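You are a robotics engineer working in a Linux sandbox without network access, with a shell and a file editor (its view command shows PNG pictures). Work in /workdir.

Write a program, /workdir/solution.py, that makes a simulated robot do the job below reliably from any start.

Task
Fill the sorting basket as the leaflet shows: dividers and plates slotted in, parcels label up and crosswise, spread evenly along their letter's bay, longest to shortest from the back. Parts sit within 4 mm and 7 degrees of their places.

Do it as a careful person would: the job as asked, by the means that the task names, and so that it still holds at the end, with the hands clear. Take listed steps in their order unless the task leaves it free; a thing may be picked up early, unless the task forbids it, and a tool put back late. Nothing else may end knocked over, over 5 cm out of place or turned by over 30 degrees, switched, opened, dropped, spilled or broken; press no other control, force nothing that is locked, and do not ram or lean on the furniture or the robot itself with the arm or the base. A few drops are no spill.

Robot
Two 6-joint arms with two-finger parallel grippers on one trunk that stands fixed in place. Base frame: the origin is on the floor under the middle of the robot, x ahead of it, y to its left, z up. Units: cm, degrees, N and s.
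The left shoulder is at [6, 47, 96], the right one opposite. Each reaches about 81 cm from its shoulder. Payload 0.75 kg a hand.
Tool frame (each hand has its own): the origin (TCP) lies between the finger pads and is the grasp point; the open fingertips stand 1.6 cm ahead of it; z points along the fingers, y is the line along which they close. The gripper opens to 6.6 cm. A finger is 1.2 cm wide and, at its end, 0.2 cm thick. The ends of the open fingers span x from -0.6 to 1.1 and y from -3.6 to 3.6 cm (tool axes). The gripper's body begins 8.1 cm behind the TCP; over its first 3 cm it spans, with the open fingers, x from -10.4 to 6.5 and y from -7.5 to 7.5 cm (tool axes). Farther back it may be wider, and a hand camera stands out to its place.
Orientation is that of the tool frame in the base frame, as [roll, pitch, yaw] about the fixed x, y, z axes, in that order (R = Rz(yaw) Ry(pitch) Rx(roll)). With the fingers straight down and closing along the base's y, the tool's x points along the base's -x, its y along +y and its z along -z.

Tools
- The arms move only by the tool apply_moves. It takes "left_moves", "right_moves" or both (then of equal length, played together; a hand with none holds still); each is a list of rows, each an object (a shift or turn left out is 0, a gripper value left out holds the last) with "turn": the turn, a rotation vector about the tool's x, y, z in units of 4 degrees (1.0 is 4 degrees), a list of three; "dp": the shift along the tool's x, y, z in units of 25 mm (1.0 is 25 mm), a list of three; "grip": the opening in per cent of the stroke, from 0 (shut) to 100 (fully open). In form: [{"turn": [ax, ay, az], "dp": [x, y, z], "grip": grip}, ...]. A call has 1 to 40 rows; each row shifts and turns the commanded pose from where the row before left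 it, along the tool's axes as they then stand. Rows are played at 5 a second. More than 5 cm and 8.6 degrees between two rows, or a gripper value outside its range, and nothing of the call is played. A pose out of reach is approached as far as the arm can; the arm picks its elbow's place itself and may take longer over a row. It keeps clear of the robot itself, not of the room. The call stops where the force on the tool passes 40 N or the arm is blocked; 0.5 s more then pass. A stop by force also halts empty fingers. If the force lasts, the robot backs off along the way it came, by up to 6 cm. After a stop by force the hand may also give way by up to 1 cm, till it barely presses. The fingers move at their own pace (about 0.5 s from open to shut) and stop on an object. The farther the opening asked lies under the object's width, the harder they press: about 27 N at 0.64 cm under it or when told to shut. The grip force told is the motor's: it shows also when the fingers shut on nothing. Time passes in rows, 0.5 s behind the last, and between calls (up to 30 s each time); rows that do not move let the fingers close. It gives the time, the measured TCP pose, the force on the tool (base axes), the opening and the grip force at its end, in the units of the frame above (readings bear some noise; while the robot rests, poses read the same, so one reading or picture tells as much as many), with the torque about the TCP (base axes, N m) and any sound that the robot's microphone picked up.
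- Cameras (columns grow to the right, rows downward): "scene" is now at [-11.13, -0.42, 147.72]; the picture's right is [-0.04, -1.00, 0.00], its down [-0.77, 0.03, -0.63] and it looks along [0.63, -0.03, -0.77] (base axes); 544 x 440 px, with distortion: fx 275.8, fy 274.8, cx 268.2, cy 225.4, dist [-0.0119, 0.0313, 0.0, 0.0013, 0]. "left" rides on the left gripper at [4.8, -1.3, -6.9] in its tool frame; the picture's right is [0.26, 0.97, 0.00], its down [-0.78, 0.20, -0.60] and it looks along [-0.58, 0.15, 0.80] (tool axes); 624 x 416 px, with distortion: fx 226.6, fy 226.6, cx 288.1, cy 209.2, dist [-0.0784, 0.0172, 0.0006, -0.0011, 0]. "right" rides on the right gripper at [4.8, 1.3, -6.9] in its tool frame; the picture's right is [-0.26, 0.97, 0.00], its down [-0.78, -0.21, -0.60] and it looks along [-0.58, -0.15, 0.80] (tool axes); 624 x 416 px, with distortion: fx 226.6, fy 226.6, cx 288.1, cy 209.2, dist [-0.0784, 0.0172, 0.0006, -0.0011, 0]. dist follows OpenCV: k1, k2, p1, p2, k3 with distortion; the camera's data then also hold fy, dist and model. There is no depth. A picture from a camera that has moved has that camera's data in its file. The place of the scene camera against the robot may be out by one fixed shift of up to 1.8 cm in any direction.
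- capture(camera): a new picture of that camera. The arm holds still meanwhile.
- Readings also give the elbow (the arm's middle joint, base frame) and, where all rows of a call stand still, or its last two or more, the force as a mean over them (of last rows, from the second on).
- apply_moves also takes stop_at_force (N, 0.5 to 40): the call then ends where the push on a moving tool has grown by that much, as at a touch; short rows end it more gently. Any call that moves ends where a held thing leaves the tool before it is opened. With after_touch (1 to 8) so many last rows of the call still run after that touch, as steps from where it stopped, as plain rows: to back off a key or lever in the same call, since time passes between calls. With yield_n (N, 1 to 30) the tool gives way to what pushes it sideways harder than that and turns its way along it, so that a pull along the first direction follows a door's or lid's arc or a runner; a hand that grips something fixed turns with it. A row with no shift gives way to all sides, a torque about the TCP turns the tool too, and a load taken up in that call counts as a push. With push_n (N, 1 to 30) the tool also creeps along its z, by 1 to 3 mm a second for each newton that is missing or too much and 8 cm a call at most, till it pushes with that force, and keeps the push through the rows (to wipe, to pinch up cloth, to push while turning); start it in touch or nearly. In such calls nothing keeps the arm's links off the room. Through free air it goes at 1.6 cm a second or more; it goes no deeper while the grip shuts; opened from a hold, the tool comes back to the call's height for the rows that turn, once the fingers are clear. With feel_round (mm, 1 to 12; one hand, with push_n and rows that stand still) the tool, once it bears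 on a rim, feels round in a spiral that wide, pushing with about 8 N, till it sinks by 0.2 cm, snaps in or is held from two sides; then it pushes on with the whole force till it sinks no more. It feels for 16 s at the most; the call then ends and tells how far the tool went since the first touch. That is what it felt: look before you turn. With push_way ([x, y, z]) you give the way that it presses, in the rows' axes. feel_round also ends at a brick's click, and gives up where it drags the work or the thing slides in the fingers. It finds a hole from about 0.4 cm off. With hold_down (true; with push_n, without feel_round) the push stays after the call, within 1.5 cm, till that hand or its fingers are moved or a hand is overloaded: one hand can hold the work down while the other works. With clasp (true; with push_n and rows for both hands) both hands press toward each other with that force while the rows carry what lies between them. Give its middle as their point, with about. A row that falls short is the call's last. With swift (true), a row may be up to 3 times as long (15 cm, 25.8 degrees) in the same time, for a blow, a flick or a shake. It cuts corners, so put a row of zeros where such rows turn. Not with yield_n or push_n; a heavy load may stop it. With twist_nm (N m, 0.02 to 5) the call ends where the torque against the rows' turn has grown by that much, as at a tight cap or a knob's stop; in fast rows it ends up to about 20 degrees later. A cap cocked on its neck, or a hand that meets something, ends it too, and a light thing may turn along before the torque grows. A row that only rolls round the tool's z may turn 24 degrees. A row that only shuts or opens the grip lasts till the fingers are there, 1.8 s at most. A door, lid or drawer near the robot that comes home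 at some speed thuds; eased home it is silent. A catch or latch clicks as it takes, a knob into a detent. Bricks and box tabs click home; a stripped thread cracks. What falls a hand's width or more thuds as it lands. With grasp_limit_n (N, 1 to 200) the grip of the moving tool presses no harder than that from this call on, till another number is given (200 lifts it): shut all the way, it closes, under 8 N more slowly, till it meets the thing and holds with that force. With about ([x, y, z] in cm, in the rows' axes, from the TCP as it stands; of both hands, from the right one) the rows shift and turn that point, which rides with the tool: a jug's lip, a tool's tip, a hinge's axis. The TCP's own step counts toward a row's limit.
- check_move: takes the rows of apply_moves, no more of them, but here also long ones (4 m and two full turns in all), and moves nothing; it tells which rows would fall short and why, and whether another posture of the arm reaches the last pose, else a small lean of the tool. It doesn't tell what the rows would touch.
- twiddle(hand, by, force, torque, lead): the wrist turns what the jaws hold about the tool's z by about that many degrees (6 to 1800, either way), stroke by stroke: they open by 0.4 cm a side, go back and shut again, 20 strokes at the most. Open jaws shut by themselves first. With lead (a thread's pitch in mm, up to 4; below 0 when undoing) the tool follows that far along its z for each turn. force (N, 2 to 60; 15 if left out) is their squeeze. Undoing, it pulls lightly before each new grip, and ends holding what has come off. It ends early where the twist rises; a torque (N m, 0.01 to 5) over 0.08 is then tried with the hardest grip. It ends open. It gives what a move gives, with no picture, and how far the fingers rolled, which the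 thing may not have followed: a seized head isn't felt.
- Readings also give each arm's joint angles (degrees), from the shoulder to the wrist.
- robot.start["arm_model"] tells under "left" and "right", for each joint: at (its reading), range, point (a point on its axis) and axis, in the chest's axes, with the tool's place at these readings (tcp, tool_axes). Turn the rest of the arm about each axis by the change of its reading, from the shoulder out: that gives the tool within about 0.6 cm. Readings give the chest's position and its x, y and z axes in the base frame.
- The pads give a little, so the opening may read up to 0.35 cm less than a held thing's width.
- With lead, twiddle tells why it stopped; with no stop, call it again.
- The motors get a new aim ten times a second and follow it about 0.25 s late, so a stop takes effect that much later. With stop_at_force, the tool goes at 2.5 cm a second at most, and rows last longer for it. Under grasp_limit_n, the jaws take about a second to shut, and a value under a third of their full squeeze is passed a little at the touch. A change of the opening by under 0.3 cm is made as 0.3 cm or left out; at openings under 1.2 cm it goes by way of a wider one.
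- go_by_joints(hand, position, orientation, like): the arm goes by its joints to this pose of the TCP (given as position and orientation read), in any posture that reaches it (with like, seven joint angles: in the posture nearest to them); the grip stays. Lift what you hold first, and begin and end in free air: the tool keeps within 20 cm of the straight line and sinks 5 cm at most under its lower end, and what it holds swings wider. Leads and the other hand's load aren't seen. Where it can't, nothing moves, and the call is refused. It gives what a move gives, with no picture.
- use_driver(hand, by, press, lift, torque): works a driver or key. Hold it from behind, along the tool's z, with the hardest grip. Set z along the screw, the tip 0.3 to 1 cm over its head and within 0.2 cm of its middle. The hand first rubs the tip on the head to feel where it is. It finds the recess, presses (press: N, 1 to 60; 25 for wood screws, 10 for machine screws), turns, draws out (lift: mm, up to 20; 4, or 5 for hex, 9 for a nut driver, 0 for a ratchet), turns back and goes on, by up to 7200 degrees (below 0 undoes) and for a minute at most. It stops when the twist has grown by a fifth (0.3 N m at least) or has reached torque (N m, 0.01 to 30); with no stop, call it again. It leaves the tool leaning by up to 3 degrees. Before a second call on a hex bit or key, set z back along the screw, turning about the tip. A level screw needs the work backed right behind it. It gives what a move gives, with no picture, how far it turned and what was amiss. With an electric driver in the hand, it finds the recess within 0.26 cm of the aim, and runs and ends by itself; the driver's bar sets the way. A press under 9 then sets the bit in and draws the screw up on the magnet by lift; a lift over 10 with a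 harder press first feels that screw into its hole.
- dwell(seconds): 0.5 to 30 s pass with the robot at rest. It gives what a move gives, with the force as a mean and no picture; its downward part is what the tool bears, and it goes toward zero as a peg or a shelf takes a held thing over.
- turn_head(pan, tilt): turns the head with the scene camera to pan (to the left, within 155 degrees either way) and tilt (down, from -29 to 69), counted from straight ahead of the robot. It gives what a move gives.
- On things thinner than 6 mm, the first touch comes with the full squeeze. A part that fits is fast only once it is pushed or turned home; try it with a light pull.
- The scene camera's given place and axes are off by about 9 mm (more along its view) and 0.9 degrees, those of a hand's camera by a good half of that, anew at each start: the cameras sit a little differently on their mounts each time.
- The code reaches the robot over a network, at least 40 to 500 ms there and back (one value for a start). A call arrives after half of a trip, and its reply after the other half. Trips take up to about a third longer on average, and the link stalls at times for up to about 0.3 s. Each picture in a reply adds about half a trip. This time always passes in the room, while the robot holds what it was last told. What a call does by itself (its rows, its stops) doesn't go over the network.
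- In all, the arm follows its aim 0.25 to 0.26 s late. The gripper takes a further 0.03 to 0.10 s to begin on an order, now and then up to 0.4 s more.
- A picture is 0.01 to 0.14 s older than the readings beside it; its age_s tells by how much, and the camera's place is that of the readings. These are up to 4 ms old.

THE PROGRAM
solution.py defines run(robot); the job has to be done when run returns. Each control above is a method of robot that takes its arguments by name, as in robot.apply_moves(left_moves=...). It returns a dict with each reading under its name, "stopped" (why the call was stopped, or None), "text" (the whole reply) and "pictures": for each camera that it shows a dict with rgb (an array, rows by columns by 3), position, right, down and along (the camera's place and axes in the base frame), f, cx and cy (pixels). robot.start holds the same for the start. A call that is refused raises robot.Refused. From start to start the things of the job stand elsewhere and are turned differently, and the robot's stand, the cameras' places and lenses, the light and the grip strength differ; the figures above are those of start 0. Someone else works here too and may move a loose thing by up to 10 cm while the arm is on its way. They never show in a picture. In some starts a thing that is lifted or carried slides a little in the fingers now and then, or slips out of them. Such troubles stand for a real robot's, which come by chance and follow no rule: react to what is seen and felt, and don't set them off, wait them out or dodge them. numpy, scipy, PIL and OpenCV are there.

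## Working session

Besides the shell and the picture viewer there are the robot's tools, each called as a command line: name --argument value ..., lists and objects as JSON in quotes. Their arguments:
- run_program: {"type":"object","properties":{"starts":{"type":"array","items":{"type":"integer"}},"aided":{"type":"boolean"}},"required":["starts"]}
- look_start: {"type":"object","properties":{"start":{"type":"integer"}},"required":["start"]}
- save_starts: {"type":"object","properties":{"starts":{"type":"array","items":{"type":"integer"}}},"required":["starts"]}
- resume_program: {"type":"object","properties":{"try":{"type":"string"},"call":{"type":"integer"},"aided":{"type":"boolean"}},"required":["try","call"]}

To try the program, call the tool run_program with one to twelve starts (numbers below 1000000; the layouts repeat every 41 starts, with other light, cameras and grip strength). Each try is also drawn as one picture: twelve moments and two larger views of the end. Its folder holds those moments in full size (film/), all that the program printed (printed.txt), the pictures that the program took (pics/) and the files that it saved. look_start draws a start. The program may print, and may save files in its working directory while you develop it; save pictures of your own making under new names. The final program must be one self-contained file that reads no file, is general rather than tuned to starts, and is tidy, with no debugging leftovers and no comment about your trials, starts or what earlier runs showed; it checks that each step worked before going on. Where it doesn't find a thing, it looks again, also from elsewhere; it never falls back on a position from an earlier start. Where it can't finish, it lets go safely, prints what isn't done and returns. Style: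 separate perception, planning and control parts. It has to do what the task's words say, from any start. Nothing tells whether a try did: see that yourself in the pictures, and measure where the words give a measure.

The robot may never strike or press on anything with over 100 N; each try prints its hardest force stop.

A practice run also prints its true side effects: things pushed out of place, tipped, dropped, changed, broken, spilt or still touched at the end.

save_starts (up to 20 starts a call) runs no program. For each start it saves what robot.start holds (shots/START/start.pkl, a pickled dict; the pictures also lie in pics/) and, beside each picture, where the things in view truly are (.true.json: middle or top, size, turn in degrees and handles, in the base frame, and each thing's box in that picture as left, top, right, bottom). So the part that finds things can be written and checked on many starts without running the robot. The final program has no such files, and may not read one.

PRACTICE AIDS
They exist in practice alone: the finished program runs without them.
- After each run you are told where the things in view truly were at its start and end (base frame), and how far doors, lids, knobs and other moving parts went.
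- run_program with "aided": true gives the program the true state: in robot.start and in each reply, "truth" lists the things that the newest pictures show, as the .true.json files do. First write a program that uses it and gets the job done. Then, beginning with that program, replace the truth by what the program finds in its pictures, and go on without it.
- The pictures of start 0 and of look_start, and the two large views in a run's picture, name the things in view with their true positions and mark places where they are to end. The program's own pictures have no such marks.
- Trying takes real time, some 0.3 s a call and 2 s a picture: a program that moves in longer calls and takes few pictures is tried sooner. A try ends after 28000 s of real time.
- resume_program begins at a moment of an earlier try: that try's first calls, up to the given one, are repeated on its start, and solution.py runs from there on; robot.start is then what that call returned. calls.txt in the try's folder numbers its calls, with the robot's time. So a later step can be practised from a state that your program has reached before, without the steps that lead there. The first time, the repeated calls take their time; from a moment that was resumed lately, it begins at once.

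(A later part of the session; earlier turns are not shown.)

```bash
cd /workdir && cat src/42_basket.py
```

```text
# ======================================================================================================================
# Perception: the basket, and the calibration that its floor of holes gives
# ======================================================================================================================

def spot_basket(view):
    """The rough pose of the basket in a picture of the whole table, or None."""
    mask = cv2.morphologyEx((redness(view) > 0.5).astype(np.uint8), cv2.MORPH_CLOSE, np.ones((3, 3), np.uint8))
    labels, count = ndimage.label(cv2.morphologyEx(mask, cv2.MORPH_OPEN, np.ones((5, 5), np.uint8)))
    if not count:
        return None
    pixels = np.argwhere(labels == 1 + np.argmax(np.bincount(labels.ravel())[1:]))[:, ::-1]
    x, y, _ = view.on_level(pixels, BASKET_FLOOR + 5).mean(axis=0)
    evidence = cv2.GaussianBlur(cv2.morphologyEx(mask, cv2.MORPH_CLOSE, np.ones((7, 7))).astype(np.float32), (0, 0), 1)
    fits = [fit_outline([view], [evidence], BASKET_SHAPE, flat_pose(x, y, BASKET_FLOOR, yaw), (5, 5, 1, 1, 1, 20),
                        reaches=(6, 5, 4, 3, 2, 2)) for yaw in (0, -25, 25)]
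    best = max(fits, key=lambda fit: fit.score)
    return flat_pose(*best.pose[:2, 3], BASKET_FLOOR, yaw_of(best.pose)) if best.score > 0.12 else None


def find_holes(view):
    """The pixels of small dark spots on red, and how spot-like each pixel is."""
    red = view.rgb[..., 0].astype(np.float32)
    wide = cv2.GaussianBlur(red, (0, 0), 2.5)
    spot = (wide - cv2.GaussianBlur(red, (0, 0), 0.9)) / (wide + 5)
    peaks = (spot == ndimage.maximum_filter(spot, 3)) & (spot > 0.025) & (redness(view, 3.0) > 0.4)
    y, x = np.array(np.nonzero(peaks[2:-2, 2:-2])) + 2
    dx, dy = (spot[y, x + 1] - spot[y, x - 1]) / 2, (spot[y + 1, x] - spot[y - 1, x]) / 2
    xx, yy = spot[y, x + 1] + spot[y, x - 1] - 2 * spot[y, x], spot[y + 1, x] + spot[y - 1, x] - 2 * spot[y, x]
    xy = (spot[y + 1, x + 1] + spot[y - 1, x - 1] - spot[y + 1, x - 1] - spot[y - 1, x + 1]) / 4
    det = np.maximum(xx * yy - xy ** 2, 1e-12)
    is_round = det > 0.12 * (xx + yy) ** 2
    return np.column_stack([x - (yy * dx - xy * dy) / det, y - (xx * dy - xy * dx) / det])[is_round], spot


def grow_lattice(places):
    """Numbers the points that form the floor's lattice, from its densest spot outward. Gives numbers and points."""
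    tree = cKDTree(places)
    spacing, neighbours = tree.query(places, 7)
    regular = np.nonzero((spacing[:, 1] > 0.62) & (spacing[:, 6] < 1.15))[0]
    if len(regular) < 8:
        return None
    seed = regular[np.argmax(cKDTree(places[regular]).query_ball_point(places[regular], 2.5, return_length=True))]
    near = regular[np.linalg.norm(places[regular] - places[seed], axis=1) < 2.5]
    links = (places[neighbours[near, 1:]] - places[near, None]) @ [1, 1j]
    yaw = np.degrees(np.angle(-np.exp(6j * np.angle(links)).sum())) / 6
    numbers = np.column_stack(grid(np.arange(-29, 30), np.arange(-77, 78)))
    numbers = numbers[numbers.sum(axis=1) % 2 == 0]
    ideal = numbers * HOLE_STEP
    expected = places[seed] + ideal @ turn("z", yaw)[:2, :2].T
    for radius, slack in ((1.7, 0.3), (3, 0.2), (4.5, 0.12), (7, 0.12), (10, 0.12), (14, 0.12), (20, 0.12), (40, 0.12),
                          (40, 0.1)):
        gap, nearest = tree.query(expected)
        matched = (gap < slack) & (np.linalg.norm(ideal, axis=1) < radius)
        if matched.sum() < 8:
            return None
        if radius < 4:
            rows = np.column_stack([ideal, np.ones(len(ideal))])
            expected = rows @ np.linalg.lstsq(rows[matched], places[nearest[matched]], rcond=None)[0]
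        else:
            warp = cv2.findHomography(ideal[matched], places[nearest[matched]], 0)[0]
            if warp is None:
                return None
            expected = cv2.perspectiveTransform(ideal[None], warp)[0]
    return numbers, expected, matched, nearest, places[seed]


@dataclass
class FloorSighting:
    view: View
    camera: np.ndarray  # the camera's pose in the basket frame
    middle: np.ndarray  # of the holes that were seen
    holes: int
    lead: float  # by how many holes this numbering beats the next best


def sight_floor(view, basket, doubt):
    """Finds the camera's pose over the basket from the holes in its floor, or None. The basket's pose is a guess."""
    pixels, spot = find_holes(view)
    if len(pixels) < 40:
        return None
    places = apply(inverse(basket), view.on_level(pixels, BASKET_FLOOR))[:, :2]
    near = (abs(places) < FLOOR_HALF + doubt).all(axis=1)
    pixels, places = pixels[near], places[near]
    lattice = grow_lattice(places) if len(places) > 40 else None
    if lattice is None:
        return None
    numbers, expected, matched, nearest, seed = lattice
    # A lattice place beside a hole that shows plain red lies in the blank patch or beyond the last row.
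    beside = ~matched & (cKDTree(expected[matched]).query(expected)[0] < 1.0)
    at = view.project(apply(basket, np.column_stack([expected, np.zeros(len(expected))])))
    plain = beside & (sample(redness(view, 2.0), at) > 0.9) & (abs(sample(spot, at)) < 0.012)
    steps = np.ceil(doubt / HOLE_STEP).astype(int) + 2
    shifts = np.column_stack(grid(*[np.arange(-n, n + 1) for n in steps])) + np.round(seed / HOLE_STEP).astype(int)
    shifts = shifts[shifts.sum(axis=1) % 2 == 0]
    scores = (is_hole(numbers[matched] + shifts[:, None]).sum(axis=1) - is_hole(numbers[plain] + shifts[:, None]).sum(1)
              - 2 * np.linalg.norm(shifts * HOLE_STEP - seed, axis=1) / doubt)
    second, best = np.argsort(scores)[-2:]
    used = matched & is_hole(numbers + shifts[best])
    holes = np.column_stack([(numbers[used] + shifts[best]) * HOLE_STEP, np.zeros(used.sum())])
    if len(holes) < 40:
        return None
    guess = inverse(view.pose) @ basket
    _, spin, offset = cv2.solvePnP(holes, pixels[nearest[used]], view.matrix, view.lens,
                                   cv2.Rodrigues(guess[:3, :3])[0], guess[:3, 3:].copy(), useExtrinsicGuess=True)
    camera = inverse(make_pose(cv2.Rodrigues(spin)[0], offset[:, 0]))
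    return FloorSighting(view, camera, holes.mean(axis=0), len(holes), scores[best] - scores[second])


def sight_fingers(views):
    """Points on the ends of the fingers in the tool frame, with normals and pixels of the edges that are seen there."""
    view, found = views[-1].unmasked(), []
    reddest = np.max([smoothed(each, 0.6) @ [1, -1, 0] for each in views], axis=0).astype(np.float32)
    finger, floor = np.percentile(reddest[views[-1].free == 0], 40), np.median(reddest[views[-1].free > 0])
    never_red = np.clip((floor - reddest) / (floor - finger), 0, 1)
    for side in (1, -1):
        corners = apply(view.tool, (FINGER_END + [0, view.opening / 2, 0]) * [1, side, 1])
        here, normals, edges, contrast = find_edges(view, never_red, corners, 0.5, 60)
        here = apply(inverse(view.tool), here)
        found.append(np.hstack([here, normals, edges])[(contrast > 0.4) & (here[:, 2] > -1.0)])
    return view, *np.split(np.vstack(found), [3, 5], axis=1)


class Calibration:
    """The models of both arms, fitted to sightings of the basket's floor and of their own fingers."""

    def __init__(self, start):
        self.models = {hand: ArmModel(hand, inverse(read_tool(start, hand)) @ View(start["pictures"][hand]).pose)
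                       for hand in HANDS}
        self.sightings, self.baskets, self.fingers = [], [], {}

    def _reading(self, view):
        return solve_joints(view.hand, view.told_pose @ inverse(self.models[view.hand].told_mount), np.inf)

    def correct(self, view):
        """Gives a hand camera's view its true pose."""
        model, reading = self.models[view.hand], self._reading(view)
        view.joints, view.tool = model.joints(reading), model.tool(reading)
        view.pose = view.tool @ model.mount
        view.mask_fingers()
        return view

    def new_basket_place(self, guess):
        """The sightings that follow show the basket at another place."""
        self.baskets.append(np.r_[guess[:2, 3], yaw_of(guess)])

    def add(self, sighting):
        """Refits with one more sighting. Gives the basket's pose, or None if the sighting does not fit the rest."""
        self.sightings.append((sighting, len(self.baskets) - 1))
        basket = self._fit()
        if basket is None:
            self.sightings.pop()
        return basket

    def add_fingers(self, hand):
        """Refits with the fingers as the pictures of the floor show them. Gives the basket's pose, or None."""
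        self.fingers[hand] = sight_fingers([self.correct(s.view) for s, _ in self.sightings if s.view.hand == hand])
        basket = self._fit()
        if basket is None:
            del self.fingers[hand]
        return basket

    def _finger_misfit(self, model):
        view, points, normals, edges = self.fingers[model.hand]
        gaps = ((edges - view.project(apply(view.pose @ inverse(model.mount), points))) * normals).sum(axis=1) / 1.5
        return gaps / np.sqrt(1 + abs(gaps))

    def _floor_misfit(self, hand):
        """A function that tells how badly a model of this arm and the basket's poses explain its sightings."""
        mine = [(s, place) for s, place in self.sightings if s.view.hand == hand]
        if not mine:
            return lambda model, baskets: []
        sightings, places = zip(*mine)
        readings = np.array([self._reading(s.view) for s in sightings])
        middles = shift(*np.array([s.middle for s in sightings]).T)
        seen = inverse(np.array([s.camera for s in sightings])) @ middles
        tilt_doubt = np.array([[0.1 + 30 / s.holes] for s in sightings])

        def misfit(model, baskets):
            off = inverse(baskets[list(places)] @ middles) @ model.tool(readings) @ model.mount @ seen
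            return np.hstack([off[:, :3, 3] / 0.06, np.degrees(off[:, [2, 0, 1], [1, 2, 0]]) / tilt_doubt]).ravel()

        return misfit

    def _fit(self):
        start = np.concatenate([(self.models[hand].errors / ArmModel.DOUBT).ravel() for hand in HANDS] + self.baskets)
        floor_misfit = {hand: self._floor_misfit(hand) for hand in HANDS}

        def unpack(values):
            errors, places = values[:48].reshape(2, 4, 6) * ArmModel.DOUBT, values[48:].reshape(-1, 3)
            return ({hand: ArmModel(hand, self.models[hand].told_mount, mine) for hand, mine in zip(HANDS, errors)},
                    flat_pose(places[:, 0], places[:, 1], BASKET_FLOOR, places[:, 2]))

        def misfit(values):
            models, baskets = unpack(values)
            return np.concatenate([values[:48], (values[48:] - start[48:]) / 20]
                                  + [floor_misfit[hand](models[hand], baskets) for hand in HANDS]
                                  + [self._finger_misfit(models[hand]) for hand in self.fingers])

        result = least_squares(misfit, start, method="lm", ftol=1e-4)
        if abs(result.fun).max() > 5:
            return None
        self.models, baskets = unpack(result.x)
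        self.baskets = list(result.x[48:].reshape(-1, 3))
        return baskets[-1]
```

```bash
cd /workdir && cat src/44_parts.py src/50_routes.py
```

```text
# ======================================================================================================================
# Perception: finding parts by their labels and by their shapes
# ======================================================================================================================

ON_LEVEL = (0.6, 0.6, 0.03, 0.3, 0.3, 10.0)  # the doubt about a part that rests on a known level
AT_A_SLANT = (0.6, 0.6, 0.15, 10.0, 10.0, 10.0)
LABEL_MATCH = 0.86  # the least score of a label that is recognised


@dataclass(eq=False)
class Zone:
    """Views of what lies round a centre."""
    views: list
    centre: np.ndarray
    radius: float

    def has(self, pose, margin=0.0):
        return np.linalg.norm(pose[:2, 3] - self.centre[:2]) < self.radius + margin


def sheet(half, cell):
    """The points of a level picture that is centred on the origin."""
    x, y = np.meshgrid(*[np.arange(-round(size / cell), round(size / cell) + 1) * cell for size in half])
    return np.dstack([x, y, np.zeros_like(x)])


def scan(picture, cell, template, yaws, noise, most):
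    """Where a turned template best correlates with a level picture, as scores with poses in the picture's frame."""
    middle, found = (np.array(picture.shape[::-1]) - 1) / 2, []
    kernel = (template - template.mean()) / template.std() / template.size
    for yaw in yaws:
        turned = cv2.warpAffine(picture, cv2.getRotationMatrix2D(tuple(middle), float(yaw), 1), picture.shape[::-1])
        spread = cv2.blur(turned ** 2, template.shape[::-1]) - cv2.blur(turned, template.shape[::-1]) ** 2
        scores = cv2.filter2D(turned, -1, kernel) / np.sqrt(spread.clip(0) + noise ** 2)
        peaks = np.argwhere((scores == cv2.dilate(scores, np.ones((7, 7)))) & (scores > 0.25))
        peaks = peaks[(abs(peaks[:, ::-1] - middle) <= middle - np.array(template.shape[::-1]) // 2).all(axis=1)]
        for peak in peaks[np.argsort(-scores[tuple(peaks.T)])[:most]]:
            found.append((scores[tuple(peak)], yaw, (peak[::-1] - middle) * cell))
    best = []
    for score, yaw, place in sorted(found, key=lambda item: -item[0]):
        pose = turn("z", yaw) @ shift(*place)
        if all(np.linalg.norm((pose - kept)[:3, 3]) > 2.0 for _, kept in best):
            best.append((score, pose))
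            if len(best) == most:
                break
    return best


@functools.cache
def label_pattern(parcel, blur, cell):
    """Points on the top of a parcel in and round its label, and how bright they look through a blur."""
    (half, letter), fine = label_of(parcel), 0.02
    canvas = (abs(sheet(half + 1.5, fine)[..., :2]) <= half).all(axis=-1).astype(np.float32)
    middle = (np.array(canvas.shape[::-1]) - 1) / 2
    strokes = [np.round(np.array(stroke) * letter / fine + middle).astype(np.int32) for stroke in LETTERS[parcel.letter]]
    cv2.polylines(canvas, strokes, False, 0, round(0.105 * letter / fine))
    points = sheet(half + [0.55, 0.2], cell)
    values = sample(cv2.GaussianBlur(canvas, (0, 0), blur / fine), points[..., :2] / fine + middle)
    return points + [0, 0, parcel.size[2] / 2], values


@functools.lru_cache(maxsize=200)
def paleness(view, sigma):
    """Brightness in which paper stands out from all that is coloured."""
    return cv2.GaussianBlur(np.sqrt(view.rgb.min(axis=-1).astype(np.float32)), (0, 0), sigma)


def pixel_size(view, pose):
    return np.linalg.norm(pose[:3, 3] - view.pose[:3, 3]) / view.focal[0]


def spot_labels(view, parcel, pose, radius, yaws, most=1):
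    """Scores and poses of the parcel, shifted and turned in the plane of its label, at which its label seems to be."""
    cell = 0.18
    points, values = label_pattern(parcel, 0.16, cell)
    pixels = view.project(apply(pose, sheet([radius + 3.6] * 2, cell) + [0, 0, parcel.size[2] / 2]))
    picture = sample(paleness(view, round(max(0.12 / pixel_size(view, pose), 0.5), 1)), pixels)
    return [(score, pose @ at) for score, at in scan(picture, cell, values, yaws, 0.3, most)]


def detail(pictures, seen, sigma=5.0):
    """What is left of a stack of pictures without shade and gloss, at the pixels that are seen."""
    def nearby(values):
        return ndimage.gaussian_filter(values * seen, (0, sigma, sigma), mode="constant", truncate=2.5)

    share = nearby(np.ones_like(pictures[:1])) + 1e-6
    fine = pictures - nearby(pictures) / share
    energy = nearby(fine ** 2) / share
    fine = (fine / np.sqrt(energy + 0.3 * energy[:, seen].mean(axis=1)[:, None, None] + 1e-6))[:, seen]
    return (fine - fine.mean(axis=1, keepdims=True)) / (fine.std(axis=1, keepdims=True) + 1e-6)


def fit_label(view, parcel, pose, doubt, frame=np.eye(4)):
    """Moves a parcel until its label matches the view."""
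    size, fit = pixel_size(view, pose), Fit(pose, 0.0, 0.0)

    def misfit(poses, blur):
        points, values = label_pattern(parcel, round(float(np.hypot(blur, size)), 2), 0.1)
        pixels = view.project(apply(poses[:, None], points))
        seen = sample(view.free, pixels[0]) > 0.99
        fit.score, fit.seen = 0.0, seen.mean()
        if fit.seen < 0.4:
            return np.zeros((len(poses), 0)), np.zeros(0)
        found, values = detail(sample(paleness(view, round(blur / size, 1)), pixels), seen), detail(values[None], seen)
        fit.score = np.mean(found[0] * values[0])
        return (found - values) / 0.6, np.full(seen.sum(), 0.1)

    fit.pose = refine(misfit, pose, doubt, frame, (0.2, 0.2, 0.14, 0.14, 0.1, 0.1, 0.1))[0]
    return fit


@functools.lru_cache(maxsize=30)
def tints(view):
    """How green, how warm and how bright each pixel is. The first two do not change with shade."""
    red, green, blue = cv2.split(np.log(smoothed(view, 1.2) + 4))
    return np.dstack([green - (red + blue) / 2, red - blue, (red + green + blue) / 3])


def board_tint(views, world):
    """The tint of the bare board beside the basket."""
    x, y = grid(np.arange(-16, 17), np.r_[-42:-23, 24:43])
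    values = []
    for view in views:
        pixels = view.project(apply(world.board, np.column_stack([x, y, np.zeros(len(x))])))
        columns, rows = np.round(pixels[sample(view.free, pixels) > 0.99]).astype(int).T
        values.append(tints(view)[rows, columns])
    values = np.vstack(values)
    tint = np.median(values, axis=0)
    for _ in range(3):
        tint = np.median(values[(abs(values - tint) < [0.025, 0.06, 1.0]).all(axis=1)], axis=0)
    return tint


def ramp(values, zero, one):
    return np.clip((values - zero) / (one - zero), 0, 1)


def likeness(view, part):
    """About 1 where a pixel has the part's colour, and 0 elsewhere."""
    green, warm, bright = cv2.split(tints(view) - view.board_tint)
    if part.kind == "plate":
        colour = {"A": ramp(warm, -0.13, -0.37), "B": ramp(green - 0.4 * warm.clip(0), 0.06, 0.22),
                  "C": ramp(warm, 0.6, 0.95) * ramp(green, 0.0, 0.15)}[part.letter]
        return cv2.morphologyEx(colour, cv2.MORPH_CLOSE, np.ones((7, 7)))
    grey = ramp(warm, 0.36, 0.2) * ramp(warm, -0.35, -0.2) * ramp(green, -0.22, -0.12)
    not_board = ramp(green - 0.15 * warm.clip(0) + 0.02 * bright.clip(-0.8, 0), -0.006, -0.034)
    return grey * (np.maximum(not_board, ramp(bright, 0.3, 0.55)) if part.kind == "divider" else not_board)


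def spot_shapes(zone, part, lie, world, most):
    """Poses in a zone at which something of the part's colour has its footprint, for one way in which it may lie."""
    cell, extent, middle = 0.3, abs(lie[:3, :3]) @ part.size, shift(*zone.centre[:2])
    places = apply(middle, sheet([zone.radius + extent[:2].max() / 2 + 1] * 2, cell))
    places[..., 2] = world.ground(places)
    levels = places + np.multiply.outer([0.35 * extent[2], extent[2] - 0.1], [[[0, 0, 1]]])
    filled, looks = 0.0, 0.05
    for view in zone.views:
        pixels = view.project(levels)
        nearness = 25 / np.linalg.norm(places - view.pose[:3, 3], axis=-1)
        weight = sample(view.free, pixels).min(axis=0) * nearness ** 4
        filled, looks = filled + weight * sample(likeness(view, part), pixels).min(axis=0), looks + weight
    footprint = (abs(sheet(extent[:2] / 2 + 1.2, cell)[..., :2]) < extent[:2] / 2 + 0.05).all(axis=-1)
    picture, template = (cv2.GaussianBlur(np.float32(each), (0, 0), 1.0)
                         for each in (filled / looks * world.on_table(places), footprint))
    spots = scan(picture, cell, template, np.arange(0, 180, min(12, 60 / extent[0])), 0.06, most)
    poses = [middle @ pose for score, pose in spots if score > 0.45]
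    return [shift(z=world.ground(pose[:3, 3]) + extent[2] / 2) @ pose @ lie for pose in poses]


def fit_shape(views, part, pose, relief):
    """Moves a part at rest until its outline matches the views in which most of it shows."""
    foot = pose[2, 3] - abs(pose[2, :3]) @ part.size / 2
    slotted = part.kind != "parcel" and abs(pose[2, 2]) > 0.7
    level = foot + (1.8 if slotted else 0.7)
    outline = apply(pose, box_edges(-part.size / 2, part.size / 2, 1.0))
    shows = [sample(view.free, view.project(outline)).mean() / pixel_size(view, pose) for view in views]
    views = [views[k].down_to(level, relief) for k in np.argsort(shows)[::-1][:3] if shows[k] >= 0.5 * max(shows)]
    return fit_outline(views, [likeness(view, part) for view in views], shape_of(part), pose, ON_LEVEL,
                       reaches=(0.9, 0.6, 0.45, 0.45, 0.45), count=120 if part.kind == "divider" else 60,
                       lowest=level if slotted else 0.0)


def fit_level_label(view, parcel, pose, doubt=ON_LEVEL, loose=AT_A_SLANT, frame=np.eye(4)):
    """Fits a label within the doubt, unless the looser doubt lets it tilt and so explains it clearly better."""
    level = fit_label(view, parcel, pose, doubt, frame)
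    if not 0.35 < level.score < 0.93:
        return level
    tilted = fit_label(view, parcel, level.pose, loose, frame)
    return tilted if tilted.score > level.score + 0.02 else level


def find_labelled(zone, parcels, world):
    """The poses of those parcels whose labels show in a zone. Level ones are picked out first."""
    spots, found = [], {}
    for parcel, view in itertools.product(parcels, zone.views):
        level = shift(*zone.centre[:2], BOARD_TOP + parcel.size[2] / 2)
        for score, pose in spot_labels(view, parcel, level, zone.radius, range(0, 360, 15), most=3):
            ray = pose[:3, 3] - view.pose[:3, 3]
            pose = shift(*(ray / ray[2] * (world.ground(pose[:3, 3]) - BOARD_TOP))) @ pose
            if score > 0.68 and world.on_table(pose[:3, 3]) and world.is_free(pose[:3, 3], without=parcels):
                spots += [(parcel, view, each) for each in pose @ FLIPS[:2]]

    def is_open(parcel, pose):
        return parcel not in found and all(np.linalg.norm((pose - taken)[:2, 3]) > 2.0 for taken in found.values())

    for doubt, least in ((ON_LEVEL, LABEL_MATCH + 0.03), (AT_A_SLANT, LABEL_MATCH)):
        fits = [(parcel, view, fit_label(view, parcel, pose, doubt)) for parcel, view, pose in spots
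                if is_open(parcel, pose)]
        options = [(fit.score - 0.1 * (1 - fit.seen) - 0.3 * pixel_size(view, fit.pose), parcel, fit.pose)
                   for parcel, view, fit in fits if fit.score > least and fit.seen > 0.6]
        for _, parcel, pose in sorted(options, key=lambda option: -option[0]):
            if is_open(parcel, pose):
                found[parcel] = pose
    return found


def shape_options(zone, parts, world):
    """Where in a zone these parts may lie, judged by their outlines: each as a merit, a part and a pose."""
    relief, options = Relief(world), []
    bare = Zone([view.down_to(BASKET_FLOOR + 0.6, relief) for view in zone.views], zone.centre, zone.radius)
    for part in parts:
        is_parcel = part.kind == "parcel"
        lies = [turn("x", 180), turn("x", 90), turn("y", 90)] if is_parcel else [np.eye(4), turn("x", 90)]
        for rank, lie in enumerate(lies):
            for pose in spot_shapes(bare, part, lie, world, most=3):
                fit = fit_shape(zone.views, part, pose, relief)
                if fit.score > (0.4 if is_parcel else 0.5) and fit.seen > 0.4 and world.is_free(fit.pose[:3, 3]):
                    options.append((fit.score + 0.2 * fit.seen - 0.1 * min(rank, 1), part, fit.pose))
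    return options


def find_parts(zones, parts, world):
    """Enters those of the parts that show in the zones in the world: by their labels, then by their outlines."""
    for zone in zones:
        nearby = [parcel for parcel in PARCELS if (zone.has(world.poses[parcel], 5.0) if parcel in world.poses
                                                   else parcel in parts)]
        world.poses.update(find_labelled(zone, nearby, world))
    for kind in (PLATES, DIVIDERS, PARCELS):
        options = {}
        while missing := [part for part in kind if part in parts and part not in world.poses]:
            options.update({zone: shape_options(zone, missing, world) for zone in zones if zone not in options})
            ranked = [(*option, zone) for zone in zones for option in options[zone] if option[1] in missing]
            if not ranked:
                break
            _, part, pose, zone = max(ranked, key=lambda option: option[0])
            world.poses[part] = pose if part.kind == "parcel" else turned_like(pose, world.target(part))
            del options[zone]


def refit_resting(view, part, world):
    """The pose of a part that lies about where it is expected, or None if the view does not show it there."""
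    pose = world.poses[part]
    if part.kind != "parcel" or pose[2, 2] < 0.7:
        fit = fit_shape([view], part, pose, Relief(world, without=part))
        return fit.pose if fit.score > 0.4 and fit.seen > 0.25 else None
    view = view.down_to(pose[2, 3] + part.size[2] / 2, Relief(world, without=part))
    for start in [pose] + [spot for _, spot in spot_labels(view, part, pose, 1.5, range(-20, 21, 10))]:
        fit = fit_level_label(view, part, start)
        if fit.score > LABEL_MATCH and fit.seen > 0.55:
            return fit.pose
    return None


def refit_held(view, part, pose, tool):
    """The pose of a held part that may have slid in the fingers, or None if the view does not tell."""
    doubt, loose = (0.5, 0.25, 0.5, 0.3, 0.3, 1.0), np.array([0.5, 0.25, 0.5, 1.0, 10.0, 1.0])
    if part.kind == "divider":
        return None
    if part.kind == "plate":
        fit = fit_outline([view], [likeness(view, part)], shape_of(part), pose, 0.4 * loose, frame=tool)
        return fit.pose if fit.score > 0.6 and fit.seen > 0.25 else None
    if np.allclose(view.tool, tool):
        view = view.unmasked()
    facing = [each for each in pose @ FLIPS if faces(each, view)]
    for sunk in (None, 0.0, 0.8, 1.6):
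        starts = facing if sunk is None else [
            spot for each in facing
            for _, spot in spot_labels(view, part, each @ shift(z=-sunk), 1.5, range(-20, 21, 10))]
        fits = [fit_level_label(view, part, start, doubt, loose, tool) for start in starts]
        fits = [fit for fit in fits if fit.seen > 0.55 and fit.score > LABEL_MATCH + 0.04 * (sunk is None)]
        if fits:
            return max(fits, key=lambda fit: fit.score + 0.005 * fit.pose[:3, 0] @ pose[:3, 0]).pose
    return None


def faces(pose, view):
    """Whether the top of a part is turned toward a camera."""
    return pose[:3, 2] @ unit((view.pose - pose)[:3, 3]) > 0.35
# ======================================================================================================================
# Planning: obstacles, routes and viewpoints
# ======================================================================================================================

class Obstacles(Relief):
    """Tells how far points are from touching anything. It knows the greatest height within each of its margins."""

    MARGINS = np.array([0.0, 0.25, 0.5, 0.75, 1.0, 1.5, 2.25, 3.0], np.float32)
    GROUND_GRACE = 0.4  # the hand may come this much nearer to the ground than to other things

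    def __init__(self, world, without=None):
        super().__init__(world, without, self.GROUND_GRACE)
        self.heights = np.stack([self._widened(margin) for margin in self.MARGINS], axis=-1)
        self.airborne = []  # functions that give the distance of points from something in the air

    def _widened(self, margin):
        steps = np.arange(-margin, margin + 0.01, self.CELL)
        return cv2.dilate(self.heights, (np.hypot(*np.meshgrid(steps, steps)) < margin + 0.05).astype(np.uint8))

    def clearance(self, points):
        """The least clearance of each set of points."""
        gaps = points[..., 2:].astype(np.float32) - self.at(points)
        least = np.minimum(gaps.min(axis=-2), self.MARGINS).max(axis=-1)
        return np.min([least] + [distance(points).min(axis=-1) for distance in self.airborne], axis=0)


def plan_route(obstacles, hand, start, goal, points, margin=2.9):
    """Joint angles that take these points of the tool frame from the start to the goal, over all obstacles."""
    ends = obstacles.clearance(apply(tool_pose(hand, np.array([start, goal])), points))
    best, best_lack = None, np.inf
    raisings = [np.array([0, -by, bend * by, 0, -(bend - 1) * by, 0]) for by in (5, 10, 17, 26) for bend in (0, 0.6)]
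    choices = itertools.product([np.zeros(6)] + raisings, repeat=2)
    for first, last in sorted(choices, key=lambda pair: -pair[0][1] - pair[1][1]):
        corners = np.array([start, *np.clip([start + first, goal + last], JOINT_LOW - 4, JOINT_HIGH + 4), goal])
        along = np.r_[0, np.cumsum(np.linalg.norm(np.diff(corners, axis=0) * JOINT_LEVER, axis=1) + 1e-6)]
        stations = np.linspace(0, along[-1], int(along[-1] / 1.2) + 2)
        path = np.column_stack([np.interp(stations, along, column) for column in corners.T])
        wanted = np.minimum(ends[0] + 0.25 * (stations - 2).clip(0), ends[1] + 0.25 * (stations[::-1] - 2).clip(0))
        clearance = obstacles.clearance(apply(tool_pose(hand, path), points))
        lack = (np.minimum(wanted, margin) - clearance).max() + 10 * (clearance.min() < min(0.2, *ends))
        if lack < best_lack:
            best, best_lack = corners[1:], lack
        if lack < 0.3:
            break
    if best_lack > 2.0:
        raise Trouble(f"no free route for the {hand} arm")
    return best


@dataclass
class Viewpoints:
    joints: np.ndarray
    tilt: np.ndarray
    distance: np.ndarray
    sight: np.ndarray  # the direction from the camera to what it looks at


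def find_viewpoints(obstacles, hand, mount, target, distances, points, lowest=0.0):
    """Postures from which the hand's camera has a free look at a target, past its own fingers."""
    tilt, azimuth, roll, distance = grid((0, 13, 26, 39, 52), range(0, 360, 30), range(0, 360, 30), distances)
    sights = shift(*target) @ turn("z", azimuth) @ turn("y", 180 - tilt) @ turn("z", roll) @ shift(z=-distance)
    tools = sights @ inverse(shift(*mount[:3, 3]) @ turn("y", -14) @ turn("x", -5 * SIDE[hand]))
    joints = solve_joints(hand, tools)
    usable = np.nonzero((joint_room(joints) > 4) & ((tilt > 0) | (azimuth == 0)))[0]
    room = apply(tools[usable], points)
    rays = target - np.linspace(2.5, 20, 24)[:, None] * sights[usable, None, :3, 2]
    usable = usable[(obstacles.clearance(room) > 2.2) & (room[..., 2].min(axis=1, initial=np.inf) > lowest)
                    & (obstacles.clearance(rays) > 0.2)]
    return Viewpoints(joints[usable], tilt[usable], distance[usable], sights[usable, :3, 2])


def travel(joints, start):
    return np.linalg.norm((joints - start) * JOINT_LEVER, axis=-1)
```

```bash
cd /workdir && cat src/52_grips.py
```

```text
# ======================================================================================================================
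# Planning: grips, handovers and the way of a part to its place
# ======================================================================================================================

PAD = np.array([0.15, 0.0, 0.9])  # where the fingers press, in the tool frame
LEAST_CLEARANCE = 0.24


@dataclass
class Grips:
    """Ways to hold a part: the tool's poses in the part's frame, and what each costs."""
    poses: np.ndarray
    widths: np.ndarray
    costs: np.ndarray

    @staticmethod
    def only(pose, width):
        return Grips(pose[None], np.array([width]), np.zeros(1))

    def __getitem__(self, index):
        return Grips(self.poses[index], self.widths[index], self.costs[index])

    def charged(self, costs):
        return Grips(self.poses, self.widths, self.costs + costs)

    def possible(self, most=None):
        """The numbers of the cheapest grips that can be used."""
        return np.argsort(self.costs)[:np.isfinite(self.costs).sum()][:most]


@functools.cache
def grips_of(part):
    """All the grips that hold a part by two opposite faces."""
    length, width, height = part.size
    if part.kind == "parcel":
        along = [x for x in (0, 0.7, -0.7, 1.4, -1.4, 2.1, -2.1) if abs(x) < length / 2 - 0.8]
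        levels = [z for z in (0, 0.4, -0.4) if abs(z) < height / 2 - 0.45]
        spots = [(1, (x, 0, z), 0.35 * abs(x) + 0.3 * abs(z)) for x in along for z in levels]
        spots += [(2, (x, 0, 0), 1.0 + 0.35 * abs(x)) for x in along]
        spots += [(0, (0, 0, z), 0.5 + 0.3 * abs(z)) for z in levels if length < FULL_OPENING - 1]
    elif part.kind == "divider":
        spots = [(1, (x, 0, 1.9), 0.03 * x * x) for x in (0, 2, -2, 4, -4, 6, -6, 8, -8)]
    else:
        spots = [(1, (0, 0, 1.3), 0.0)] + [(1, (x, 0, z), 1.5) for x in (-1.0, 1.0) for z in (1.7, 0.7, 0.0)]
        spots += [(0, (0, 0, z), 1.5) for z in (1.5, 0.3)]
    closing = {0: turn("z", 90), 1: np.eye(4), 2: turn("x", 90)}
    angle, roll = grid(range(0, 360, 10), (0, 180))
    turns = turn("y", angle) @ turn("z", roll) @ shift(*-PAD)
    grips = Grips(np.concatenate([shift(*spot) @ closing[axis] @ turns for axis, spot, _ in spots]),
                  np.repeat([part.size[axis] for axis, _, _ in spots], len(turns)),
                  np.repeat([cost for _, _, cost in spots], len(turns)))
    body = apply(grips.poses, np.vstack(list(BODY_POINTS.values())))
    return grips[box_distance(body, -part.size / 2, part.size / 2).min(axis=1) > 0.8]


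def held_points(part, grip):
    """Points on the edges of a held part, in the tool frame."""
    return apply(inverse(grip), box_edges(-part.size / 2, part.size / 2, 0.9))


@dataclass
class Reach:
    """How a hand takes a part from a resting pose, or leaves it there."""
    hand: str
    pose: np.ndarray
    grip: np.ndarray
    width: float
    tool: np.ndarray
    opening: float
    lift: float


def way_up(part, tool, lift, loaded):
    """Tool poses that lead up from a grip and a little toward the robot. Empty fingers first draw back."""
    rise = np.linspace(0, lift, 7)[:, None]
    straight = {"parcel": 2.0, "plate": 4.0, "divider": 8.0}[part.kind] if loaded else 3.0
    back = np.minimum(rise, 0.0 if loaded else 3.0)
    poses = np.repeat(tool[..., None, :, :], len(rise), axis=-3)
    poses[..., :3, 3] += (rise - back) * [0, 0, 1] - back * poses[..., :3, 2] - (rise - straight).clip(0) * [0.17, 0, 0]
    return poses


class Access:
    """The cheapest way for a hand to use each grip on a part at one resting pose.

    Where the hand has no room to stand square to a parcel, it tips the parcel over one of its lower edges.
    """

    def __init__(self, obstacles, hand, part, pose, grips, tipping_cost=0.12):
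        self.obstacles, self.hand, self.part, self.pose, self.grips = obstacles, hand, part, pose, grips
        self.height = abs(pose[2, :3]) @ part.size
        ring = pose[:3, 3] + np.column_stack(grid((-4, 0, 4), (-4, 0, 4), (0,)))
        top = obstacles.at(np.vstack([ring, apply(pose, box_corners(part.size / 2))]))[:, -1].max()
        self.lift = np.clip(top + 2.0 - (pose[2, 3] - self.height / 2), 6.0, 13.0)
        self.costs = np.full(len(grips.costs), np.inf)
        self.tools, self.openings = pose @ grips.poses, grips.widths.copy()
        usable = (abs(self.tools[:, 2, 1]) < 0.35) & (self.tools[:, 2, 2] < -0.25) & np.isfinite(grips.costs)
        tips = (0, 7, -7, 13, -13, 19, -19, 25, -25) if part.kind == "parcel" else (0,)
        for tip, (gap, gap_cost) in itertools.product(tips, ((1.0, 0.0), (0.45, 0.8))):
            least = tipping_cost * abs(tip) + gap_cost
            self._improve(np.nonzero(usable & (self.costs > least + 0.3))[0], tip, gap, least)

    def _tipped(self, index, tip):
        tools = self.pose @ self.grips.poses[index]
        toward = np.degrees(np.arctan2(tools[:, 1, 1], tools[:, 0, 1]))
        edge = (shift(*self.pose[:3, 3]) @ turn("z", toward)
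                @ shift(np.sign(tip) * (self.grips.widths[index] / 2 - 0.35), 0, 0.35 - self.height / 2))
        return edge @ turn("y", tip) @ inverse(edge) @ tools

    def _improve(self, index, tip, gap, least):
        tools, widths = self._tipped(index, tip), self.grips.widths[index]
        openings = np.minimum(widths + 2 * max(gap, 0.3 + 0.8 * self.height * abs(np.sin(np.radians(tip)))), FULL_OPENING)
        empty, loaded = (way_up(self.part, tools, self.lift, loaded) for loaded in (False, True))
        joints = solve_joints(self.hand, np.concatenate([empty, loaded], axis=1))
        lean = np.degrees(np.arccos(np.clip(-(self.pose @ self.grips.poses[index])[:, 2, 2], -1, 1)))
        costs = least + 0.02 * lean + joint_cost(joints)
        good = np.nonzero(costs < self.costs[index])[0]
        good = good[self.obstacles.clearance(apply(tools[good], gripper_points(self.hand, openings[good])))
                    > LEAST_CLEARANCE]
        if not len(good):
            return
        carried = gripper_points(self.hand, widths[good])
        if self.part.kind == "parcel":
            carried = np.concatenate([carried, held_points(self.part, self.grips.poses[index[good]])], axis=1)
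        clearance = np.minimum(
            self.obstacles.clearance(apply(empty[good], gripper_points(self.hand, openings[good])[:, None])).min(axis=1),
            self.obstacles.clearance(apply(loaded[good, 1:], carried[:, None])).min(axis=1))
        costs[good] += np.where(clearance > LEAST_CLEARANCE, 5.0 * (1.0 - clearance).clip(0) ** 2, np.inf)
        good = good[costs[good] < self.costs[index[good]]]
        self.costs[index[good]], self.tools[index[good]] = costs[good], tools[good]
        self.openings[index[good]] = openings[good]

    def charged(self):
        return self.grips.charged(self.costs)

    def reach(self, number):
        return Reach(self.hand, self.pose, self.grips.poses[number], self.grips.widths[number], self.tools[number],
                     self.openings[number], self.lift)


def joint_cost(joints):
    """What it costs to go through these postures: more near the ends of the ranges, and infinite beyond them."""
    room = joint_room(joints).min(axis=-1)
    smooth = np.nan_to_num(abs(np.diff(joints, axis=-2)).max(axis=(-1, -2))) < 60
    return np.where((room > 0) & smooth, 1.5 * (1 - room / 14).clip(0) ** 2, np.inf)


@dataclass
class Handover:
    """How the other hand takes a held part over in the air."""
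    hand: str  # the hand that takes it
    pose: np.ndarray  # of the part
    grip: np.ndarray
    width: float


HANDOVER_GAP, HANDOVER_BACK = 0.7, 7.0


def hands_apart(giver, given, taken):
    """How far apart two hands stay while one closes in on a part and the other lets go of it."""
    distance = np.inf
    for hand, mine, theirs in ((giver, given, taken), (other(giver), taken, given)):
        points = gripper_points(other(hand), np.minimum(theirs.widths + HANDOVER_GAP, FULL_OPENING))[:, ::2]
        for back in (0.0, 2.5):
            near = apply(inverse(mine.poses) @ theirs.poses @ shift(z=-back), points)
            widths = mine.widths[:, None]
            distance = np.minimum(distance, gripper_distance(hand, near, widths, widths + 2 * HANDOVER_GAP).min(axis=1))
    return distance


def meeting_pose(obstacles, world, part, giver, given, taken):
    """A pose of the part over the basket at which both hands reach their grips, with its cost."""
    x, y, z, yaw, pitch, roll = grid((-7, 0), (-6, 0, 6), (101, 107), range(0, 360, 30), (-60, -30, 0, 30, 60),
                                     range(0, 360, 30))
    poses = shift(min(world.basket[0, 3], 44) + x, y, z) @ turn("z", yaw) @ turn("y", pitch) @ turn("x", roll)
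    tools = {giver: poses @ given, other(giver): poses @ taken}
    ways = {hand: tools[hand][:, None] @ shift(z=[0, -HANDOVER_BACK]) for hand in HANDS}
    joints = {hand: solve_joints(hand, ways[hand]) for hand in HANDS}
    costs = 0.04 * (z - 101) + 0.01 * abs(y) + sum(joint_cost(joints[hand]) for hand in HANDS)
    for hand in HANDS:
        costs = costs + 0.004 * np.nan_to_num(abs(joints[hand][:, 0, [3, 5]]).sum(axis=1))
        costs[tools[hand][:, 1, 2] * SIDE[hand] > -0.35] = np.inf
    for best in np.argsort(costs)[:min(np.isfinite(costs).sum(), 60)]:
        points = [apply(ways[hand][best], gripper_points(hand, FULL_OPENING)).reshape(-1, 3) for hand in HANDS]
        if obstacles.clearance(np.vstack(points + [apply(poses[best], box_corners(part.size / 2))])) > 2.9:
            return poses[best], costs[best]
    return None, np.inf


@dataclass(order=True)
class Plan:
    cost: float = np.inf
    number: int = 0  # of the grip that it begins with
    step: object = field(default=None, compare=False)  # what to do next with the part in the hand


class Planner:
    """Finds how a part gets to its place: at once, through the other hand, or by way of a rest and a new grip."""

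    HANDOVER_COST, REST_COST = 5.0, 6.0

    def __init__(self, world, part, target):
        self.world, self.part, self.target = world, part, target
        self.obstacles = Obstacles(world, without=part)
        self.grips = grips_of(part)
        self.arrival = functools.cache(lambda hand: self._access(hand, target, self.grips))

    def _access(self, hand, pose, grips, **options):
        return Access(self.obstacles, hand, self.part, pose, grips, **options)

    def _leave(self, hand, held, pose, extra=0.0):
        access = self._access(hand, pose, held)
        costs = access.charged().costs + extra
        best = np.argmin(costs)
        return Plan(costs[best], best, access.reach(best))

    def _pass(self, hand, held, wanted, extra=0.0):
        """The best handover from one of the held grips to one of the wanted ones."""
        first, second = grid(held.possible(250), wanted.possible(250))
        given, taken = held.poses[first], wanted.poses[second]
        apart = np.linalg.norm(apply(given, [PAD]) - apply(taken, [PAD]), axis=-1)[:, 0]
        crossed = abs((given[:, :3, 1] * taken[:, :3, 1]).sum(axis=1)) < 0.5
        wrists = np.linalg.norm(apply(given, [(0, 0, -10)]) - apply(taken, [(0, 0, -10)]), axis=-1)[:, 0]
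        costs = np.where((crossed | (apart > 1.6)) & (wrists > 14), held.costs[first] + wanted.costs[second], np.inf)
        order = np.argsort(costs)[:np.isfinite(costs).sum()][:4000]
        plan, tried = Plan(), 0
        for batch in np.array_split(order, len(order) // 300 + 1):
            if not len(batch) or costs[batch[0]] + self.HANDOVER_COST + extra + 1.0 > plan.cost:
                break
            room = hands_apart(hand, held[first[batch]], wanted[second[batch]])
            totals = np.where(room > 0.45, costs[batch] + 4.0 * (1.3 - room).clip(0) ** 2, np.inf)
            for k in np.argsort(totals)[:min(np.isfinite(totals).sum(), 3)]:
                total, pair = totals[k] + self.HANDOVER_COST + extra, batch[k]
                if total + 1.0 < plan.cost and tried < 12:
                    tried += 1
                    pose, cost = meeting_pose(self.obstacles, self.world, self.part, hand, given[pair], taken[pair])
                    if total + cost < plan.cost:
                        step = Handover(other(hand), pose, taken[pair], wanted.widths[second[pair]])
                        plan = Plan(total + cost, first[pair], step)
        return plan

    def _rests(self, hands, lie=np.eye(4)):
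        """Free places for the part that these hands may well reach, the roomiest and handiest first."""
        world, part = self.world, self.part
        if part.kind != "parcel":
            slots = [world.target(each) for each in PARTS if each.kind == part.kind and each is not part]
            return [slot for slot in slots if all(difference(slot, taken)[0] > 2 for taken in world.poses.values())]
        half = abs(lie[:3, :3]) @ part.size / 2
        frames = [world.basket @ shift(x, y) for x in (-4, 0, 4) for y in BAY_Y.values()]
        frames += [world.board @ shift(x, y) for x in range(-12, 13, 3) for y in range(-39, 40, 3) if abs(y) > 25]
        poses = (np.array(frames)[:, None] @ flat_pose(0, 0, half[2], np.arange(0, 360, 90))).reshape(-1, 4, 4)
        outline = box_edges(-half - [0.2, 1.5, 0], half + [0.2, 1.5, 0], 0.6)
        points = apply(poses, outline[outline[:, 2] < 0.01 - half[2]])
        room = ((self.obstacles.at(points) < points[..., 2:] + 0.1).all(axis=1) * Obstacles.MARGINS).max(axis=1)
        spans = np.array([np.linalg.norm(poses[:, :3, 3] - SHOULDER[hand], axis=1) for hand in hands])
        costs = (0.004 * (spans - 45) ** 2).sum(axis=0) - 0.5 * room
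        usable = (room > 0) & (spans.max(axis=0) < 72) & (np.linalg.norm((poses - self.target)[:, :3, 3], axis=1) > 1)
        return list(poses[usable][np.argsort(costs[usable])] @ lie)

    def _relays(self, putter, most):
        """Rests from which a hand can bring the part straight to its place, each with what that costs."""
        for finisher in HANDS:
            arrival = self.arrival(finisher).charged()
            grips = arrival[arrival.possible(60)]
            onward = ((pose, self._access(finisher, pose, grips).charged().costs.min())
                      for pose in (self._rests({putter, finisher})[:80] if len(grips.costs) else ()))
            yield from itertools.islice((relay for relay in onward if np.isfinite(relay[1])), most)

    def _at_once(self, hand, held):
        return self._leave(hand, held, self.target)

    def _by_pass(self, hand, held):
        return self._pass(hand, held, self.arrival(other(hand)).charged())

    def _by_rest(self, hand, held):
        numbers = held.possible(150)
        plan = min((self._leave(hand, held[numbers], pose, self.REST_COST + onward)
                    for pose, onward in self._relays(hand, 16)), default=Plan())
        return Plan(plan.cost, numbers[plan.number], plan.step)

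    def _by_pass_and_rest(self, hand, held):
        plan, putter = Plan(), other(hand)
        for pose, onward in self._relays(putter, 6):
            if self.REST_COST + onward + self.HANDOVER_COST + 3.0 < plan.cost:
                wanted = self._access(putter, pose, self.grips).charged()
                plan = min(plan, self._pass(hand, held, wanted, self.REST_COST + onward))
        return plan

    def _by_rest_and_more(self, hand, held):
        plan = Plan()
        for pose in self._rests({hand})[:2]:
            option = self._leave(hand, held, pose, self.REST_COST)
            if option.cost < plan.cost:
                holds = {each: self._access(each, pose, self.grips).charged() for each in HANDS}
                plan = min(plan, Plan(option.cost + self._best(holds, 3)[1].cost, option.number, option.step))
        return plan

    def _best(self, holds, depth=5):
        """The best of the hands that can hold the part, with its plan. A longer way is tried only if it may pay."""
        ways = ((0.0, self._at_once), (10.0, self._by_pass), (18.0, self._by_rest), (26.0, self._by_pass_and_rest),
                (60.0, self._by_rest_and_more))
        best_hand, best = None, Plan()
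        for (worth_it, way), (hand, held) in itertools.product(ways[:depth], holds.items()):
            if len(held.possible()) and best.cost > worth_it + held.costs.min():
                plan = way(hand, held)
                if plan.cost < best.cost:
                    best_hand, best = hand, plan
        return best_hand, best

    def from_rest(self, pose):
        """How to take the part up, and what its whole way costs; that is infinite if there is no way."""
        picks = {hand: self._access(hand, pose, self.grips, tipping_cost=0.25) for hand in HANDS}
        hand, plan = self._best({hand: access.charged() for hand, access in picks.items()})
        return hand and picks[hand].reach(plan.number), plan.cost

    def from_hand(self, hand, grip, width):
        """What to do with the part that a hand holds: a Reach, a Handover, or None if there is no way."""
        return self._best({hand: Grips.only(grip, width)})[1].step

    def set_down(self, hand, grip, width, origin):
        """Any way to be rid of the held part: back to its origin, or to a free place, on any of its faces."""
        lies = [turn("x", angle) for angle in (0, 180, 90, -90)] if self.part.kind == "parcel" else [np.eye(4)]
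        for pose in [origin] + [pose for lie in lies for pose in self._rests({hand}, lie)[:24]]:
            plan = self._leave(hand, Grips.only(grip, width), pose)
            if np.isfinite(plan.cost):
                return plan.step
        raise Trouble(f"no place to set the {self.part.name} down")




def can_slide(world, goal):
    """Whether the basket gets to the goal without meeting anything on the board."""
    points = np.vstack([apply(pose, box_edges(-half, half, 1.0)) for pose, half in world.boxes()
                        if not world.in_basket(pose)])
    local = apply(inverse(blend(world.basket, goal)), points)
    return not (abs(local[..., :2]) < FLOOR_HALF + 1.0 + 0.2 * (local[..., 2:]).clip(0)).all(axis=-1).any()


def working_places(world):
    """Places to which the basket may be slid to bring it within reach, the usual one first."""
    x, y = world.home[:2, 3]
    usual = np.array([np.clip(40 - x, -13, 0), np.clip(-3 - y, -2, 2)])
    shifts = np.column_stack(grid((usual[0], max(usual[0] - 4, -15), min(usual[0] + 5, 0)), range(-4, 5, 2)))
    shifts = np.vstack([usual, np.unique(shifts, axis=0)])
    return [place for place in world.home @ shift(*shifts.T) if can_slide(world, place)]


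def best_working_place(world, part):
    """The basket's place at which a part is most easily brought into it, with the cost of that."""
    best = np.inf, world.basket
    for place in working_places(world):
        trial = world.with_basket(place)
        cost = Planner(trial, part, trial.target(part)).from_rest(trial.poses[part])[1]
        best = min(best, (cost + 0.3 * difference(place, world.basket)[0], place), key=lambda option: option[0])
    return best
```

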